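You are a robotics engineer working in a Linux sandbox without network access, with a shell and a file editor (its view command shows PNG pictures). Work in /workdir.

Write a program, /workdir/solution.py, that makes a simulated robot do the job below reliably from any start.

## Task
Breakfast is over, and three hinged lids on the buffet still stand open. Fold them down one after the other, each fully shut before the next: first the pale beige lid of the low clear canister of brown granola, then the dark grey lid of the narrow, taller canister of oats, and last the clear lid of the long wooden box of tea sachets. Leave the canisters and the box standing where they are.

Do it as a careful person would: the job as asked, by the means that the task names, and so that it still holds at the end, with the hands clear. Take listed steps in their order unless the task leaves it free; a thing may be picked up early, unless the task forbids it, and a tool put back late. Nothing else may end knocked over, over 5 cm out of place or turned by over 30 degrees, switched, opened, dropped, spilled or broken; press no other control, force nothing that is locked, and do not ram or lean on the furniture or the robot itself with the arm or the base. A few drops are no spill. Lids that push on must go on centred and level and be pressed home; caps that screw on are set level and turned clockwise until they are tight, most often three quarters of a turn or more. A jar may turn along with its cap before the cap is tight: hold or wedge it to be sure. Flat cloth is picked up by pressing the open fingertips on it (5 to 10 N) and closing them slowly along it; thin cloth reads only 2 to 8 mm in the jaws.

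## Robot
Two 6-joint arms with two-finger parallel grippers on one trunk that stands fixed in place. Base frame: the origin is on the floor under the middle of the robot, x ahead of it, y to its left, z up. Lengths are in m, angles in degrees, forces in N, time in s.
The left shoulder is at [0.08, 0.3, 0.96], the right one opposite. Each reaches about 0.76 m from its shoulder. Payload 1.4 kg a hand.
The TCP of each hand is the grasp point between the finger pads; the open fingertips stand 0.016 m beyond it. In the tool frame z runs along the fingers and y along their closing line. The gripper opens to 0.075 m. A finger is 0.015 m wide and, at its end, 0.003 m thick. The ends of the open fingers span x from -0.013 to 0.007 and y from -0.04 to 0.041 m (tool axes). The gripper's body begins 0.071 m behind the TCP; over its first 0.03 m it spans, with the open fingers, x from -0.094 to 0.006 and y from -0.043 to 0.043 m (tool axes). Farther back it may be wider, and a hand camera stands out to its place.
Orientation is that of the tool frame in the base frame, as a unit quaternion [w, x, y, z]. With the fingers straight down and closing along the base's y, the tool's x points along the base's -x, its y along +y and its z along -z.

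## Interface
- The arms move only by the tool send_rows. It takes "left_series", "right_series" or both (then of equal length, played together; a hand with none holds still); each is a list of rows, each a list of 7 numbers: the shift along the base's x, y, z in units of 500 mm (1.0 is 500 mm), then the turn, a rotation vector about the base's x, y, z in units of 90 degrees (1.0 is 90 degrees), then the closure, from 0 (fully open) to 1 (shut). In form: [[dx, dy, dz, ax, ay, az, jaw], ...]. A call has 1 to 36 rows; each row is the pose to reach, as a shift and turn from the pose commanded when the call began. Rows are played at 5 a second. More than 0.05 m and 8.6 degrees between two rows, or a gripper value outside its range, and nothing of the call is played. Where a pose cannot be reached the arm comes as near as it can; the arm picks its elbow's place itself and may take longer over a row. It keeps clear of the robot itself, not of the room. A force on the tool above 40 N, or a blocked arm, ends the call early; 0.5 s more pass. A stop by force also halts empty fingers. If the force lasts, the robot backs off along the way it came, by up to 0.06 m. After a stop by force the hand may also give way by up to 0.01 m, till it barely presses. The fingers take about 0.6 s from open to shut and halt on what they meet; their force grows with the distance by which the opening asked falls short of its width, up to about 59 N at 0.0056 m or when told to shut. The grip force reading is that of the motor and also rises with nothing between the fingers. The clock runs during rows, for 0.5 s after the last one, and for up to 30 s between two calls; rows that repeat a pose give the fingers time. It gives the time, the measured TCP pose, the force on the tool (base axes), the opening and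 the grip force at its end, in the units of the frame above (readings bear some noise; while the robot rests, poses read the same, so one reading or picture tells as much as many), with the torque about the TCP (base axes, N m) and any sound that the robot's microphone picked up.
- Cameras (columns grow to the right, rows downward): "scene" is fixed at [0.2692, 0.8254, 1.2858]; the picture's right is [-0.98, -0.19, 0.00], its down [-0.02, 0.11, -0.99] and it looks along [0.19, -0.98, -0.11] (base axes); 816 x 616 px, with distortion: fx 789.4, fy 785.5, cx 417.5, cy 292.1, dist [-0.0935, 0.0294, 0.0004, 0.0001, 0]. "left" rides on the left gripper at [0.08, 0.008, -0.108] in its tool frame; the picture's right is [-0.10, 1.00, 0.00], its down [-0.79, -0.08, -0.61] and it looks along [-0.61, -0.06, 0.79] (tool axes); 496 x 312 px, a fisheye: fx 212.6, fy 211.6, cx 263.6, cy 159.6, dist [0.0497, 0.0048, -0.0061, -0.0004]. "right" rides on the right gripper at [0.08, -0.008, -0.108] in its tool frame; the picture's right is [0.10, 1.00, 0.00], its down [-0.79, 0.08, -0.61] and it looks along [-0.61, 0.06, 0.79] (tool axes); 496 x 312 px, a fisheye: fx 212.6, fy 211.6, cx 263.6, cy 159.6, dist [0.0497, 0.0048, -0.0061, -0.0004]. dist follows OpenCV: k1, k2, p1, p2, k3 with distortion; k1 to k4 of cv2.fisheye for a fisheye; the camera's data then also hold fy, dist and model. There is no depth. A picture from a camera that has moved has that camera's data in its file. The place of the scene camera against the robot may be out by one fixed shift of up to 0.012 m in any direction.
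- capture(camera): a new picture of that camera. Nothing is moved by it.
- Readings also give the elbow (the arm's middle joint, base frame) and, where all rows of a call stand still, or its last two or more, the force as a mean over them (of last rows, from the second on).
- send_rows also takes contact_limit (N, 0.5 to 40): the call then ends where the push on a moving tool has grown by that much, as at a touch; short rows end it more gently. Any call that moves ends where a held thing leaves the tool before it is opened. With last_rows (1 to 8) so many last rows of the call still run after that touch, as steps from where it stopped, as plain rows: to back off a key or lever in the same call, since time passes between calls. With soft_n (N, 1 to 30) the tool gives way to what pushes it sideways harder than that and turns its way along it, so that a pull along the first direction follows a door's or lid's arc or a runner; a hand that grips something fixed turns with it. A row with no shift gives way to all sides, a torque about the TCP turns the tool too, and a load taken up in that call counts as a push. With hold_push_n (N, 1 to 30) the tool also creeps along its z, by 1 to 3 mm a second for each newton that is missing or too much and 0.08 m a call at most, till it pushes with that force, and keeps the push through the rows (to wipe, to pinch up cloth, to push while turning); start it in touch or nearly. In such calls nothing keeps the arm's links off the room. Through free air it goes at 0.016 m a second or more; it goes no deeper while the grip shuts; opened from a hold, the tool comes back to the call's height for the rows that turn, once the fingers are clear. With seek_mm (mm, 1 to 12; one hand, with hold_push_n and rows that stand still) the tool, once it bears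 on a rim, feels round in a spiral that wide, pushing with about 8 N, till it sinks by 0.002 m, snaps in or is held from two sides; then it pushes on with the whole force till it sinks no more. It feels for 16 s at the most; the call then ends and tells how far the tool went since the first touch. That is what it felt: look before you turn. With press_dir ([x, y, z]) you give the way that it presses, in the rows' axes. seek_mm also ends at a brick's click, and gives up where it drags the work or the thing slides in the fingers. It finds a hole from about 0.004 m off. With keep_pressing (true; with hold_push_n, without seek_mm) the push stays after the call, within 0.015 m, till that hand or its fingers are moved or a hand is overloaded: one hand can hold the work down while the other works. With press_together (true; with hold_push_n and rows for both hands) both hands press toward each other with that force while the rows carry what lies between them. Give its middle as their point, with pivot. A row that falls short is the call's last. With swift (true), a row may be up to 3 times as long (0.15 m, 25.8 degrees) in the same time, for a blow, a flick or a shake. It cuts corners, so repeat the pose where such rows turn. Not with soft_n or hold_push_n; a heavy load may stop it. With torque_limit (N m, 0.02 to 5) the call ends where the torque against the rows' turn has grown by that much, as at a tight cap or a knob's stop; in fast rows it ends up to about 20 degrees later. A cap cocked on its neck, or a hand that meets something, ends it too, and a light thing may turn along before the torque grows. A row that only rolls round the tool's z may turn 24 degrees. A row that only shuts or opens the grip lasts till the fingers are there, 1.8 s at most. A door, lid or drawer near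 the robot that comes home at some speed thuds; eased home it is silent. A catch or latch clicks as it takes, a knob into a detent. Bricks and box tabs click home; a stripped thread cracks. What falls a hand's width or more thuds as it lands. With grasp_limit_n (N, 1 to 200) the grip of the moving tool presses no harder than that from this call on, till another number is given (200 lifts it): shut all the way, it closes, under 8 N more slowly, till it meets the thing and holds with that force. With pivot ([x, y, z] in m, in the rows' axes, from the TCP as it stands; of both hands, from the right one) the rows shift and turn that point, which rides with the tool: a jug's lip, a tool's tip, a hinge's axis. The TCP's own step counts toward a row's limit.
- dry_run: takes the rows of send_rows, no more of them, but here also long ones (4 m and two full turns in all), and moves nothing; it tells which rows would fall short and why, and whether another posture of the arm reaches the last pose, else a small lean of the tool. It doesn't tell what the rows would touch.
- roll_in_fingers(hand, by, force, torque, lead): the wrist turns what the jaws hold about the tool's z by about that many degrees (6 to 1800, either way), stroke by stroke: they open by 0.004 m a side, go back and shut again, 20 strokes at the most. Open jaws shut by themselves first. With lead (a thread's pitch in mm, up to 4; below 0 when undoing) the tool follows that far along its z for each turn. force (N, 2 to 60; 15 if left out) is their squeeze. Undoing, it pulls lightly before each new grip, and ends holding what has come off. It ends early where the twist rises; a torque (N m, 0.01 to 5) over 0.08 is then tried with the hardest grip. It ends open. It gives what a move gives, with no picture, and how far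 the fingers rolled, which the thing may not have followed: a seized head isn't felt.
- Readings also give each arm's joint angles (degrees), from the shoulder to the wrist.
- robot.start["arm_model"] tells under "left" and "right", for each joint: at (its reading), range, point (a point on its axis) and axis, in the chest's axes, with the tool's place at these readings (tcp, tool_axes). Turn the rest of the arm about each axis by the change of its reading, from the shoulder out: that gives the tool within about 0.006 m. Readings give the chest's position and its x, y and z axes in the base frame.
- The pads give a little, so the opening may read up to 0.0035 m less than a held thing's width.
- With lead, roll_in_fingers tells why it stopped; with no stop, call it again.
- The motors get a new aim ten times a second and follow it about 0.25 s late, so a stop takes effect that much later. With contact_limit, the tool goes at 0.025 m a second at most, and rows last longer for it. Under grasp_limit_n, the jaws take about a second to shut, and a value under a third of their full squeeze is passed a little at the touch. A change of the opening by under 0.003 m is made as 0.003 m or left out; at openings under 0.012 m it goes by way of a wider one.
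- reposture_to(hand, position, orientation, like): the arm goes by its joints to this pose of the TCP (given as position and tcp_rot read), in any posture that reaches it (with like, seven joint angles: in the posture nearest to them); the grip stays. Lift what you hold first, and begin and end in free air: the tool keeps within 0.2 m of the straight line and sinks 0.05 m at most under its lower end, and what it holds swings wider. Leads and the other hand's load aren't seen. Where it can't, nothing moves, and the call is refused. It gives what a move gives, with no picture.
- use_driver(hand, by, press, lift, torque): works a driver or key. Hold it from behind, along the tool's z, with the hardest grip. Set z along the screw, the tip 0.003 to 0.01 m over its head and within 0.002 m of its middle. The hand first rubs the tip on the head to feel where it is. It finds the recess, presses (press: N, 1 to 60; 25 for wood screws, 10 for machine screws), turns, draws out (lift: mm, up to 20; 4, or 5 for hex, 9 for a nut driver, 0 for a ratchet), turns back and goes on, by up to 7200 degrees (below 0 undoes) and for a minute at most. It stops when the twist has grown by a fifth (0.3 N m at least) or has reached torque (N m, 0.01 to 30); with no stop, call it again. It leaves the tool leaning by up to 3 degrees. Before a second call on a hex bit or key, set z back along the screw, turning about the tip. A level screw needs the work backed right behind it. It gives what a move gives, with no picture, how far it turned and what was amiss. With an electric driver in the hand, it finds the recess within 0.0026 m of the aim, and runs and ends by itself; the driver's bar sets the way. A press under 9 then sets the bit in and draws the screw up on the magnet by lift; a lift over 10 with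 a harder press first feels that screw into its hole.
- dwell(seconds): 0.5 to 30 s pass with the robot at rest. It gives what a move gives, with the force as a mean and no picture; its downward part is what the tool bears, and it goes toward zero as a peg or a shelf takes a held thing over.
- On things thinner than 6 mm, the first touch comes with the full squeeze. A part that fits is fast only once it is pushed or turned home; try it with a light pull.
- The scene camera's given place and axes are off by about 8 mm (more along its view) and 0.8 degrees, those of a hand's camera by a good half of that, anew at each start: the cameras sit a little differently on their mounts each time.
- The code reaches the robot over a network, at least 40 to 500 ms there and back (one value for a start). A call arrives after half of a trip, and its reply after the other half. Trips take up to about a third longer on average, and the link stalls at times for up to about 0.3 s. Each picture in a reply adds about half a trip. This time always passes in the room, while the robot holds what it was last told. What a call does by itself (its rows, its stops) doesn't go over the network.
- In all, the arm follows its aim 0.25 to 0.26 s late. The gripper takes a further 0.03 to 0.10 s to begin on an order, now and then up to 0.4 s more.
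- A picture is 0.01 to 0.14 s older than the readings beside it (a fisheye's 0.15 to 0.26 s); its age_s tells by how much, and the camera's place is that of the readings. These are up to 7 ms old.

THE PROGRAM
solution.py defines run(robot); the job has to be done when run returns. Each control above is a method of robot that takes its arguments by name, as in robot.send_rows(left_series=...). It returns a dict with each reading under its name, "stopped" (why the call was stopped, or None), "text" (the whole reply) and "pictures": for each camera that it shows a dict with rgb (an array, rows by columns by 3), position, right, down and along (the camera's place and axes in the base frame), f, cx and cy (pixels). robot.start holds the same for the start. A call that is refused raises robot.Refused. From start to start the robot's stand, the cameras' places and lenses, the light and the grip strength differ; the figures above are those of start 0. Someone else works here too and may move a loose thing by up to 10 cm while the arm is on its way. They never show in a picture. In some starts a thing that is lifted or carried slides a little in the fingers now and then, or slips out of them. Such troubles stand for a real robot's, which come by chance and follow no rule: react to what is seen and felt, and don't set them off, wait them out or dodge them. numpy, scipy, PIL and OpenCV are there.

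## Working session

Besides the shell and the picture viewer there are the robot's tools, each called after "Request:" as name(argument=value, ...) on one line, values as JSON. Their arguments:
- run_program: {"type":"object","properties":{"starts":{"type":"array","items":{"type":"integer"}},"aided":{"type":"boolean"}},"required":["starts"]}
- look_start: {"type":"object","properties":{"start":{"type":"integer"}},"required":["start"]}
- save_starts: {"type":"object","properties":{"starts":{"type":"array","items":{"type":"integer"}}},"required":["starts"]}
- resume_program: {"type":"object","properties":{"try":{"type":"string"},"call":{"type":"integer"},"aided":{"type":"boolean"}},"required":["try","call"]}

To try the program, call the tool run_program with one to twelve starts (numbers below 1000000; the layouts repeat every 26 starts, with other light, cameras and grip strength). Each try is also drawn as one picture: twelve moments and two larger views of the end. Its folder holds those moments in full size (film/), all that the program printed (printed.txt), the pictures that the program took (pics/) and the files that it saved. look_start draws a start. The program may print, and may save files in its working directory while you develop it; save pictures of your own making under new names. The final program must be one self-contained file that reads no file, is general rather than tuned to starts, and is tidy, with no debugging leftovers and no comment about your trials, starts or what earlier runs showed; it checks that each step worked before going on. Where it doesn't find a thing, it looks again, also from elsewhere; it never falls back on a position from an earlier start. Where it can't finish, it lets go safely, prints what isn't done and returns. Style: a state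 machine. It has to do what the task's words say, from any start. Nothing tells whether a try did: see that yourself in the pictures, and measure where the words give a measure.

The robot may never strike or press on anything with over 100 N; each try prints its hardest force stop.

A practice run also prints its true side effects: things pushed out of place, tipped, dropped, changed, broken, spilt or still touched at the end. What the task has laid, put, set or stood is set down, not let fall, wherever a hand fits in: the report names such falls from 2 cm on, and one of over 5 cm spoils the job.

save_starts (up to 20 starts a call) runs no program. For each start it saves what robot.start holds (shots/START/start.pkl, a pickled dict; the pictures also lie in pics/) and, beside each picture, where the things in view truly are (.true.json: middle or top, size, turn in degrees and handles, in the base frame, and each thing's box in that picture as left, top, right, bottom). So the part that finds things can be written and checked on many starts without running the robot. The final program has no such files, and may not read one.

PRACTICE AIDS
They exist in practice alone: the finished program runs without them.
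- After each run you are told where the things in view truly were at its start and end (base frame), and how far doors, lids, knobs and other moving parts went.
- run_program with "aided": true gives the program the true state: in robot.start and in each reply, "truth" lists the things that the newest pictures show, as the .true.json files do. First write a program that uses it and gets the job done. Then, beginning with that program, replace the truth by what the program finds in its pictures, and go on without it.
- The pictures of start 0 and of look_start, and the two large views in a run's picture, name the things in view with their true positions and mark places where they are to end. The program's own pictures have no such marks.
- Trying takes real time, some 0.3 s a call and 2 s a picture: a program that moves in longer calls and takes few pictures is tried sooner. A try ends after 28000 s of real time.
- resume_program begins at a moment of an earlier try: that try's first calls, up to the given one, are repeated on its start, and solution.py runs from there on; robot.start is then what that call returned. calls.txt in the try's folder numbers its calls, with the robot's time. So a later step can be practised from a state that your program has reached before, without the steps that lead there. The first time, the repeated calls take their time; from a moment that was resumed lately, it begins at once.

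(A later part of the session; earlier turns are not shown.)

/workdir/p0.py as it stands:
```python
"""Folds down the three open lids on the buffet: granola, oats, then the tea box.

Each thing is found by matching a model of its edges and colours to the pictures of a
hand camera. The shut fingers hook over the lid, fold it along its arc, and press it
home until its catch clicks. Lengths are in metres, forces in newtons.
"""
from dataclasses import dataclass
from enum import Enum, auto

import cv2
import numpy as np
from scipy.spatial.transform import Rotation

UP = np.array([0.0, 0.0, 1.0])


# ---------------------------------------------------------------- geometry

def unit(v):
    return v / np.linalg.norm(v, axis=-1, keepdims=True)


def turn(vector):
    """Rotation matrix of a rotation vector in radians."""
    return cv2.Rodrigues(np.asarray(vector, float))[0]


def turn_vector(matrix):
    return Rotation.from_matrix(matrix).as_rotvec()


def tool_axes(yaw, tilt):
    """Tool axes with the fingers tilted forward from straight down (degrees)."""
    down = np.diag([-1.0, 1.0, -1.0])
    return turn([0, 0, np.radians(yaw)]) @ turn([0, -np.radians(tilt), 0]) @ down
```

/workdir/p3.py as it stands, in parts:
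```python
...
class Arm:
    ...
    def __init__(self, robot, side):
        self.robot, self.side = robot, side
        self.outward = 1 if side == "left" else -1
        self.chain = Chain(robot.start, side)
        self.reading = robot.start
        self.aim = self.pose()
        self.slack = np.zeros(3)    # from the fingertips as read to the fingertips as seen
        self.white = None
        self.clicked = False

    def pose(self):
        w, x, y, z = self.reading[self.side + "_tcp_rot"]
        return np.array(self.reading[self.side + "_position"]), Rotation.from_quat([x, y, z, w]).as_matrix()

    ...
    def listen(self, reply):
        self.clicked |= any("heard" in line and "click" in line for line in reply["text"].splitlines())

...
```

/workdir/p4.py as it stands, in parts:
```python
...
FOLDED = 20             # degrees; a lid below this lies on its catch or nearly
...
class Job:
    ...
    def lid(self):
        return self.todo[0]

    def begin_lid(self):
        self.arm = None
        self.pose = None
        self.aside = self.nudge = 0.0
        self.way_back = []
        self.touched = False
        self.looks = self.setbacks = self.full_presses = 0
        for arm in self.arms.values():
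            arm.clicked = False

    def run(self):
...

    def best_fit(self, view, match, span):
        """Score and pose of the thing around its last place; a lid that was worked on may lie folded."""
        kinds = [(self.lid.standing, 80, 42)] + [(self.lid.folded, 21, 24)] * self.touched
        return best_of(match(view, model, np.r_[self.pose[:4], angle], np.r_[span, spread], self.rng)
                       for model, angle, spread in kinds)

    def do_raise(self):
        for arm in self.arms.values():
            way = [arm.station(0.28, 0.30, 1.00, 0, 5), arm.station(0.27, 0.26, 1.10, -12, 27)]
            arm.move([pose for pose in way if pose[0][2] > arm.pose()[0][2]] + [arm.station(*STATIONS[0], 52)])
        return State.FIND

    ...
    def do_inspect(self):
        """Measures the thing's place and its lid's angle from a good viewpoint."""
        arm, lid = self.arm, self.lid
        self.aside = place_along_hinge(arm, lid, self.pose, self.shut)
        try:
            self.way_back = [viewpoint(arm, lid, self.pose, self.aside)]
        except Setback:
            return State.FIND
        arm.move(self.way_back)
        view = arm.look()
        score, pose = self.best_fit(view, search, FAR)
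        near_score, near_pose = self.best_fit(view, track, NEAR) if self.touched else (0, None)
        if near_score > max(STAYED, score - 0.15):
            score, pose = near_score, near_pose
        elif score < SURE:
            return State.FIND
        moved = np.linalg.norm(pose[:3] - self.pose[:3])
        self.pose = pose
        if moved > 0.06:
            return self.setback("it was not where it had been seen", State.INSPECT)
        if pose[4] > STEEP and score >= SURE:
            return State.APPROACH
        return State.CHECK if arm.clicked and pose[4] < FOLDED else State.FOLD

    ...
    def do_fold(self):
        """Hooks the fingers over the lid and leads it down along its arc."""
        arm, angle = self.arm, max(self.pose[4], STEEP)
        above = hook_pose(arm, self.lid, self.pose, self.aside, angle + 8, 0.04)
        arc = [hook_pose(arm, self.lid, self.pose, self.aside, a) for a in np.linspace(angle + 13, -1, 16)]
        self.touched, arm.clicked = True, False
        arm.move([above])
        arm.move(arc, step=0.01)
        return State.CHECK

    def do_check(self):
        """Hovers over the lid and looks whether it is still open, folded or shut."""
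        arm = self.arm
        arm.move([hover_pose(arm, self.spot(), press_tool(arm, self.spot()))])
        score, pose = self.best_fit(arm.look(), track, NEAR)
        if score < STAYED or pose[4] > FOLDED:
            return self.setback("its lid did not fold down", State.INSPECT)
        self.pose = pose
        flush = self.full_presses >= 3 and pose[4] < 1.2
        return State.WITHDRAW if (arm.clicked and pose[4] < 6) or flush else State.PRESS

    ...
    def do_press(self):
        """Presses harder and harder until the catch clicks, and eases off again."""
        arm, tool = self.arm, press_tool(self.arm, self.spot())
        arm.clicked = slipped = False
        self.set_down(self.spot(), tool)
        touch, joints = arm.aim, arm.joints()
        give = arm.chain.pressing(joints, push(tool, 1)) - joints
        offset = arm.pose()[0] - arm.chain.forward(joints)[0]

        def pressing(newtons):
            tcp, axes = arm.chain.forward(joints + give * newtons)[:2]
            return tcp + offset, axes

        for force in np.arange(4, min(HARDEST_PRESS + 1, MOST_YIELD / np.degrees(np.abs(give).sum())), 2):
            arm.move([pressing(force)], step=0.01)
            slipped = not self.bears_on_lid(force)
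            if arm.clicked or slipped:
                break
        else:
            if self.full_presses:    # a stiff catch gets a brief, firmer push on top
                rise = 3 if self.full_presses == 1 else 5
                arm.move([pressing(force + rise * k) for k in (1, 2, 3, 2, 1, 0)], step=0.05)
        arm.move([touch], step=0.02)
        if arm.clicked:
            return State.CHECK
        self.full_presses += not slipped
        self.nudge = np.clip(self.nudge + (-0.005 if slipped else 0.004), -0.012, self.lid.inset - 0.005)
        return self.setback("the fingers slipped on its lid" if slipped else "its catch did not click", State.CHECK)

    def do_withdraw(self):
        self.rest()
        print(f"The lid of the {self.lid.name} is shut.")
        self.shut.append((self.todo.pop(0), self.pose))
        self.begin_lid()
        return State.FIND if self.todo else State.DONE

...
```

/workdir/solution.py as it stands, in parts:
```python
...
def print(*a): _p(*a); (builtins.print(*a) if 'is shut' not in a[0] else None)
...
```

Request:
run_program(starts=[14,17,18,22], aided=true)

```text
start 14: the program ran to its end; ended at 187 s after 79 calls; force stops 0; side effects: none; picture: runs/019_start14/film.png
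truly, at the start (base frame, m): granola canister lid middle [0.545, 0.13, 1.051], turned to 95.0 degrees (shut 0.0, open 150.0); oats canister lid middle [0.575, -0.01, 1.165], turned to 70.0 degrees (shut 0.0, open 150.0); tea box lid middle [0.692, 0.125, 1.022], turned to 65.0 degrees (shut 0.0, open 100.0); napkin wad middle [0.434, -0.144, 0.983], turned -90.0 degrees; napkin holder middle [0.434, -0.118, 0.97], turned -90.0 degrees; granola canister middle [0.46, 0.13, 0.938], turned -90.0 degrees; pineapple slice middle [0.509, 0.406, 0.913], turned -93.0 degrees; napkin wad middle [0.434, -0.127, 0.98], turned -90.0 degrees; pineapple slice middle [0.514, 0.396, 0.932], turned 95.0 degrees; napkin wad middle [0.434, -0.109, 0.977], turned -90.0 degrees; serving board middle [0.553, -0.309, 0.92], turned -90.0 degrees; napkin wad middle [0.434, -0.092, 0.974], turned -90.0 degrees; cheese slice middle [0.399, -0.541, 0.924], turned 40.0 degrees; cheese slice middle [0.397, -0.543, 0.915], turned -38.0 degrees; cheese slice middle [0.41, -0.546, 0.912], turned -64.0 degrees; cheese slice middle [0.411, -0.55, 0.921], turned 14.0 degrees
truly, at the end (base frame, m): granola canister lid middle [0.458, 0.13, 0.981], turned to -0.0 degrees (shut 0.0, open 150.0); oats canister lid middle [0.528, -0.01, 1.107], turned to -0.0 degrees (shut 0.0, open 150.0); tea box lid middle [0.664, 0.125, 0.98], turned to -0.0 degrees (shut 0.0, open 100.0); napkin wad middle [0.434, -0.144, 0.983], turned -90.0 degrees; napkin wad middle [0.434, -0.127, 0.98], turned -90.0 degrees; napkin wad middle [0.434, -0.109, 0.977], turned -90.0 degrees; napkin wad middle [0.434, -0.092, 0.974], turned -90.0 degrees; napkin holder middle [0.434, -0.118, 0.97], turned -90.0 degrees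; granola canister middle [0.46, 0.13, 0.938], turned -90.0 degrees; pineapple slice middle [0.514, 0.396, 0.932], turned 95.0 degrees; oats canister middle [0.53, -0.01, 1.001], turned -90.0 degrees; serving board middle [0.553, -0.309, 0.92], turned -90.0 degrees; sugar sachet middle [0.579, -0.099, 0.972], turned -89.0 degrees; sugar sachet middle [0.579, -0.099, 0.967], turned -90.0 degrees; sugar sachet middle [0.579, -0.099, 0.962], turned -89.0 degrees; pineapple slice middle [0.561, 0.393, 0.951], turned -90.0 degrees
truly, parts that move: granola canister lid turns from 0 (shut) to 150 (open) degrees: 95 at the start, -0 to 95 on the way, -0 at the end; oats canister lid turns from 0 (shut) to 150 (open) degrees: 70 at the start, -0 to 70 on the way, -0 at the end; tea box lid turns from 0 (shut) to 100 (open) degrees: 65 at the start, -0 to 65 on the way, -0 at the end
RA 
FI 93 IN 102 (40,-28) AP 57 76 IN 109 AP 80 80 FO CH 42 73 PR CH 39 77 WI 
FI 101 IN 97 (40,-22) AP 15 60 IN 105 AP 67 67 FO CH 27 84 PR CH 28 78 WI 
FI 68 IN 99 (40,46) AP 26 53 IN 99 IN 99 AP 70 70 FO CH 82 97 PR CH 83 100 WI

start 17: the program ran to its end; ended at 182 s after 76 calls; force stops 0; side effects: none; picture: runs/019_start17/film.png
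truly, at the start (base frame, m): granola canister lid middle [0.545, 0.13, 1.051], turned to 95.0 degrees (shut 0.0, open 150.0); oats canister lid middle [0.575, -0.01, 1.165], turned to 70.0 degrees (shut 0.0, open 150.0); tea box lid middle [0.692, 0.125, 1.022], turned to 65.0 degrees (shut 0.0, open 100.0); napkin wad middle [0.434, -0.144, 0.983], turned -90.0 degrees; napkin holder middle [0.434, -0.118, 0.97], turned -90.0 degrees; pineapple slice middle [0.509, 0.406, 0.913], turned -93.0 degrees; granola canister middle [0.46, 0.13, 0.938], turned -90.0 degrees; pineapple slice middle [0.514, 0.396, 0.932], turned 95.0 degrees; napkin wad middle [0.434, -0.127, 0.98], turned -90.0 degrees; napkin wad middle [0.434, -0.109, 0.977], turned -90.0 degrees; serving board middle [0.553, -0.309, 0.92], turned -90.0 degrees; napkin wad middle [0.434, -0.092, 0.974], turned -90.0 degrees; cheese slice middle [0.399, -0.541, 0.924], turned 40.0 degrees; cheese slice middle [0.397, -0.543, 0.915], turned -38.0 degrees; cheese slice middle [0.41, -0.546, 0.912], turned -64.0 degrees; cheese slice middle [0.411, -0.55, 0.921], turned 14.0 degrees
truly, at the end (base frame, m): granola canister lid middle [0.458, 0.13, 0.981], turned to -0.0 degrees (shut 0.0, open 150.0); oats canister lid middle [0.528, -0.01, 1.107], turned to -0.0 degrees (shut 0.0, open 150.0); tea box lid middle [0.664, 0.125, 0.98], turned to -0.0 degrees (shut 0.0, open 100.0); napkin wad middle [0.434, -0.144, 0.983], turned -90.0 degrees; napkin wad middle [0.434, -0.127, 0.98], turned -90.0 degrees; napkin wad middle [0.434, -0.109, 0.977], turned -90.0 degrees; napkin wad middle [0.434, -0.092, 0.974], turned -90.0 degrees; napkin holder middle [0.434, -0.118, 0.97], turned -90.0 degrees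; granola canister middle [0.46, 0.13, 0.938], turned -90.0 degrees; oats canister middle [0.53, -0.01, 1.001], turned -90.0 degrees; pineapple slice middle [0.514, 0.396, 0.932], turned 95.0 degrees; sugar sachet middle [0.579, -0.099, 0.972], turned -89.0 degrees; serving board middle [0.553, -0.309, 0.92], turned -90.0 degrees; sugar sachet middle [0.579, -0.099, 0.967], turned -90.0 degrees; sugar sachet middle [0.579, -0.099, 0.962], turned -89.0 degrees; sugar sachet middle [0.579, -0.099, 0.957], turned -89.0 degrees
truly, parts that move: granola canister lid turns from 0 (shut) to 150 (open) degrees: 95 at the start, -0 to 95 on the way, -0 at the end; oats canister lid turns from 0 (shut) to 150 (open) degrees: 70 at the start, -0 to 70 on the way, -0 at the end; tea box lid turns from 0 (shut) to 100 (open) degrees: 65 at the start, -0 to 65 on the way, -0 at the end
RA 
FI 126 IN 123 (-34,42) AP 52 77 IN 125 AP 76 76 FO CH 40 80 PR CH 36 82 WI 
FI 90 IN 86 (28,32) AP 65 66 FO CH 37 87 PR CH 29 84 WI 
FI 70 IN 96 (-74,-45) AP 16 52 IN 86 IN 93 AP 67 67 FO CH 86 101 PR CH 83 99 WI

start 18: the program ran to its end; ended at 170 s after 79 calls; force stops 0; side effects: none; picture: runs/019_start18/film.png
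truly, at the start (base frame, m): granola canister lid middle [0.545, 0.13, 1.051], turned to 95.0 degrees (shut 0.0, open 150.0); oats canister lid middle [0.575, -0.01, 1.165], turned to 70.0 degrees (shut 0.0, open 150.0); tea box lid middle [0.692, 0.125, 1.022], turned to 65.0 degrees (shut 0.0, open 100.0); napkin wad middle [0.434, -0.144, 0.983], turned -90.0 degrees; napkin holder middle [0.434, -0.118, 0.97], turned -90.0 degrees; granola canister middle [0.46, 0.13, 0.938], turned -90.0 degrees; pineapple slice middle [0.509, 0.406, 0.913], turned -93.0 degrees; napkin wad middle [0.434, -0.127, 0.98], turned -90.0 degrees; pineapple slice middle [0.514, 0.396, 0.932], turned 95.0 degrees; napkin wad middle [0.434, -0.109, 0.977], turned -90.0 degrees; serving board middle [0.553, -0.309, 0.92], turned -90.0 degrees; napkin wad middle [0.434, -0.092, 0.974], turned -90.0 degrees; cheese slice middle [0.399, -0.541, 0.924], turned 40.0 degrees; cheese slice middle [0.397, -0.543, 0.915], turned -38.0 degrees; cheese slice middle [0.41, -0.546, 0.912], turned -64.0 degrees; cheese slice middle [0.411, -0.55, 0.921], turned 14.0 degrees
truly, at the end (base frame, m): granola canister lid middle [0.458, 0.13, 0.981], turned to -0.0 degrees (shut 0.0, open 150.0); oats canister lid middle [0.528, -0.01, 1.107], turned to -0.0 degrees (shut 0.0, open 150.0); tea box lid middle [0.664, 0.125, 0.98], turned to -0.0 degrees (shut 0.0, open 100.0); napkin wad middle [0.434, -0.144, 0.983], turned -90.0 degrees; napkin wad middle [0.434, -0.127, 0.98], turned -90.0 degrees; napkin wad middle [0.434, -0.109, 0.977], turned -90.0 degrees; napkin wad middle [0.434, -0.092, 0.974], turned -90.0 degrees; napkin holder middle [0.434, -0.118, 0.97], turned -90.0 degrees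; granola canister middle [0.46, 0.13, 0.938], turned -90.0 degrees; pineapple slice middle [0.514, 0.396, 0.932], turned 95.0 degrees; oats canister middle [0.53, -0.01, 1.001], turned -90.0 degrees; sugar sachet middle [0.579, -0.099, 0.972], turned -89.0 degrees; serving board middle [0.553, -0.309, 0.92], turned -90.0 degrees; sugar sachet middle [0.579, -0.099, 0.967], turned -90.0 degrees; pineapple slice middle [0.561, 0.393, 0.951], turned -90.0 degrees; pineapple slice middle [0.509, 0.406, 0.913], turned -93.0 degrees
truly, parts that move: granola canister lid turns from 0 (shut) to 150 (open) degrees: 95 at the start, 0 to 95 on the way, -0 at the end; oats canister lid turns from 0 (shut) to 150 (open) degrees: 70 at the start, -0 to 70 on the way, -0 at the end; tea box lid turns from 0 (shut) to 100 (open) degrees: 65 at the start, -0 to 65 on the way, -0 at the end; coffee maker lid turns from 0 (shut) to 100 (open) degrees: -0 at the start, -0 to -0 on the way, -0 at the end
RA 
FI 128 IN 127 (40,3) AP 62 67 IN 123 AP 78 78 FO CH 42 84 PR CH 36 80 WI 
FI 95 IN 85 (39,-37) AP 9 53 IN 97 AP 66 66 FO CH 28 85 PR CH 27 83 WI 
FI 71 IN 89 (-45,-52) AP 32 52 IN 86 IN 90 AP 69 69 FO CH 81 97 PR CH 79 98 WI

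start 22: the program ran to its end; ended at 185 s after 76 calls; force stops 0; side effects: none; picture: runs/019_start22/film.png
truly, at the start (base frame, m): granola canister lid middle [0.545, 0.13, 1.051], turned to 95.0 degrees (shut 0.0, open 150.0); oats canister lid middle [0.575, -0.01, 1.165], turned to 70.0 degrees (shut 0.0, open 150.0); tea box lid middle [0.692, 0.125, 1.022], turned to 65.0 degrees (shut 0.0, open 100.0); napkin wad middle [0.434, -0.144, 0.983], turned -90.0 degrees; granola canister middle [0.46, 0.13, 0.938], turned -90.0 degrees; napkin holder middle [0.434, -0.118, 0.97], turned -90.0 degrees; pineapple slice middle [0.509, 0.406, 0.913], turned -93.0 degrees; napkin wad middle [0.434, -0.127, 0.98], turned -90.0 degrees; pineapple slice middle [0.514, 0.396, 0.932], turned 95.0 degrees; napkin wad middle [0.434, -0.109, 0.977], turned -90.0 degrees; serving board middle [0.553, -0.309, 0.92], turned -90.0 degrees; napkin wad middle [0.434, -0.092, 0.974], turned -90.0 degrees; cheese slice middle [0.399, -0.541, 0.924], turned 40.0 degrees; cheese slice middle [0.397, -0.543, 0.915], turned -38.0 degrees; cheese slice middle [0.41, -0.546, 0.912], turned -64.0 degrees; cheese slice middle [0.411, -0.55, 0.921], turned 14.0 degrees
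truly, at the end (base frame, m): granola canister lid middle [0.458, 0.13, 0.981], turned to -0.0 degrees (shut 0.0, open 150.0); oats canister lid middle [0.528, -0.01, 1.107], turned to -0.0 degrees (shut 0.0, open 150.0); tea box lid middle [0.664, 0.125, 0.98], turned to -0.0 degrees (shut 0.0, open 100.0); napkin wad middle [0.434, -0.144, 0.983], turned -90.0 degrees; napkin wad middle [0.434, -0.127, 0.98], turned -90.0 degrees; napkin wad middle [0.434, -0.109, 0.977], turned -90.0 degrees; napkin wad middle [0.434, -0.092, 0.974], turned -90.0 degrees; granola canister middle [0.46, 0.13, 0.938], turned -90.0 degrees; napkin holder middle [0.434, -0.118, 0.97], turned -90.0 degrees; pineapple slice middle [0.514, 0.396, 0.932], turned 95.0 degrees; oats canister middle [0.53, -0.01, 1.001], turned -90.0 degrees; pineapple slice middle [0.509, 0.406, 0.913], turned -93.0 degrees; pineapple slice middle [0.561, 0.393, 0.951], turned -90.0 degrees; serving board middle [0.553, -0.309, 0.92], turned -90.0 degrees; sugar sachet middle [0.579, -0.099, 0.972], turned -89.0 degrees; sugar sachet middle [0.579, -0.099, 0.967], turned -90.0 degrees
truly, parts that move: granola canister lid turns from 0 (shut) to 150 (open) degrees: 95 at the start, -0 to 95 on the way, -0 at the end; oats canister lid turns from 0 (shut) to 150 (open) degrees: 70 at the start, -0 to 70 on the way, -0 at the end; tea box lid turns from 0 (shut) to 100 (open) degrees: 65 at the start, -0 to 65 on the way, -0 at the end
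RA 
FI 131 IN 111 (-38,-32) AP 13 72 IN 116 AP 78 78 FO CH 38 73 PR CH 41 86 WI 
FI 98 IN 89 (-6,95) AP 9 63 IN 86 IN 89 AP 77 77 FO CH 27 89 PR CH 26 81 WI 
FI 67 IN 95 (21,-60) AP 40 60 IN 96 AP 70 70 FO CH 85 99 PR CH 81 100 WI
```

```bash
cd /workdir && cp p3.py p3_v2.py && cp p4.py p4_v3.py && python - <<'EOF'
def rep(s,a,b):
    assert s.count(a)==1,(a,s.count(a)); return s.replace(a,b)
s=open('p3.py').read()
s=rep(s,"        self.clicked = False\n","        self.clicks = 0\n")
s=rep(s,'self.clicked |= any("heard" in line','self.clicks += sum("heard" in line')
open('p3.py','w').write(s)
s=open('p4.py').read()
old=s[s.index("    def best_fit(self"):s.index("    def do_raise")]
s=rep(s,old,'''    def best_fit(self, view, match, span):
        """Score and pose of the thing around its last place; in doubt, its lid counts as standing."""
        def fit(model, angle, spread):
            return match(view, model, np.r_[self.pose[:4], angle], np.r_[span, spread], self.rng)

        standing = fit(self.lid.standing, 80, 42)
        folded = fit(self.lid.folded, 21, 24) if self.touched else standing
        return folded if folded[0] > standing[0] + 0.03 else standing

''')
s=rep(s,"            arm.clicked = False\n","            arm.clicks = 0\n")
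s=rep(s,"State.CHECK if arm.clicked and pose[4] < FOLDED","State.CHECK if arm.clicks and pose[4] < FOLDED")
s=rep(s,"self.touched, arm.clicked = True, False","self.touched, arm.clicks = True, 0")
s=rep(s,"self.full_presses >= 3 and pose[4] < 1.2","self.full_presses >= 5 and pose[4] < 1.2")
s=rep(s,"(arm.clicked and pose[4] < 6)","(arm.clicks and pose[4] < 6)")
s=rep(s,"        arm.clicked = slipped = False\n","        clicks, slipped = arm.clicks, False\n")
s=rep(s,"if arm.clicked or slipped:","if arm.clicks > clicks or slipped:")
s=rep(s,"        if arm.clicked:\n","        if arm.clicks > clicks:\n")
s=rep(s,'''        print(f"The lid of the {self.lid.name} is shut.")
''','''        outcome = "is shut" if self.arm.clicks else "lies flush, but its catch was not heard"
        print(f"The lid of the {self.lid.name} {outcome}.")
''')
assert 'clicked' not in s
open('p4.py','w').write(s)
EOF
cat p0.py p1.py p2.py p3.py p4.py > solution.py; python -m pyflakes solution.py 2>&1 | head; awk 'length>120{print FILENAME": "FNR": "length}' solution.py; grep -n -i -E "truth|open\(|pickle|trial[s ]|start [0-9]" solution.py; python -c "import solution"; md5sum solution.py
```

```text
python3.13: No module named pyflakes
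336:            trial = poses + mix * (poses[a] - poses[b]) + pull * (poses[values.argmax()] - poses)
337:            trial += rng.normal(size=poses.shape) * span * 0.015 * sigma
338:            trial = np.clip(trial, centre - span, centre + span)
bc675794deaffbf4623cc544c163dfe2  solution.py
```

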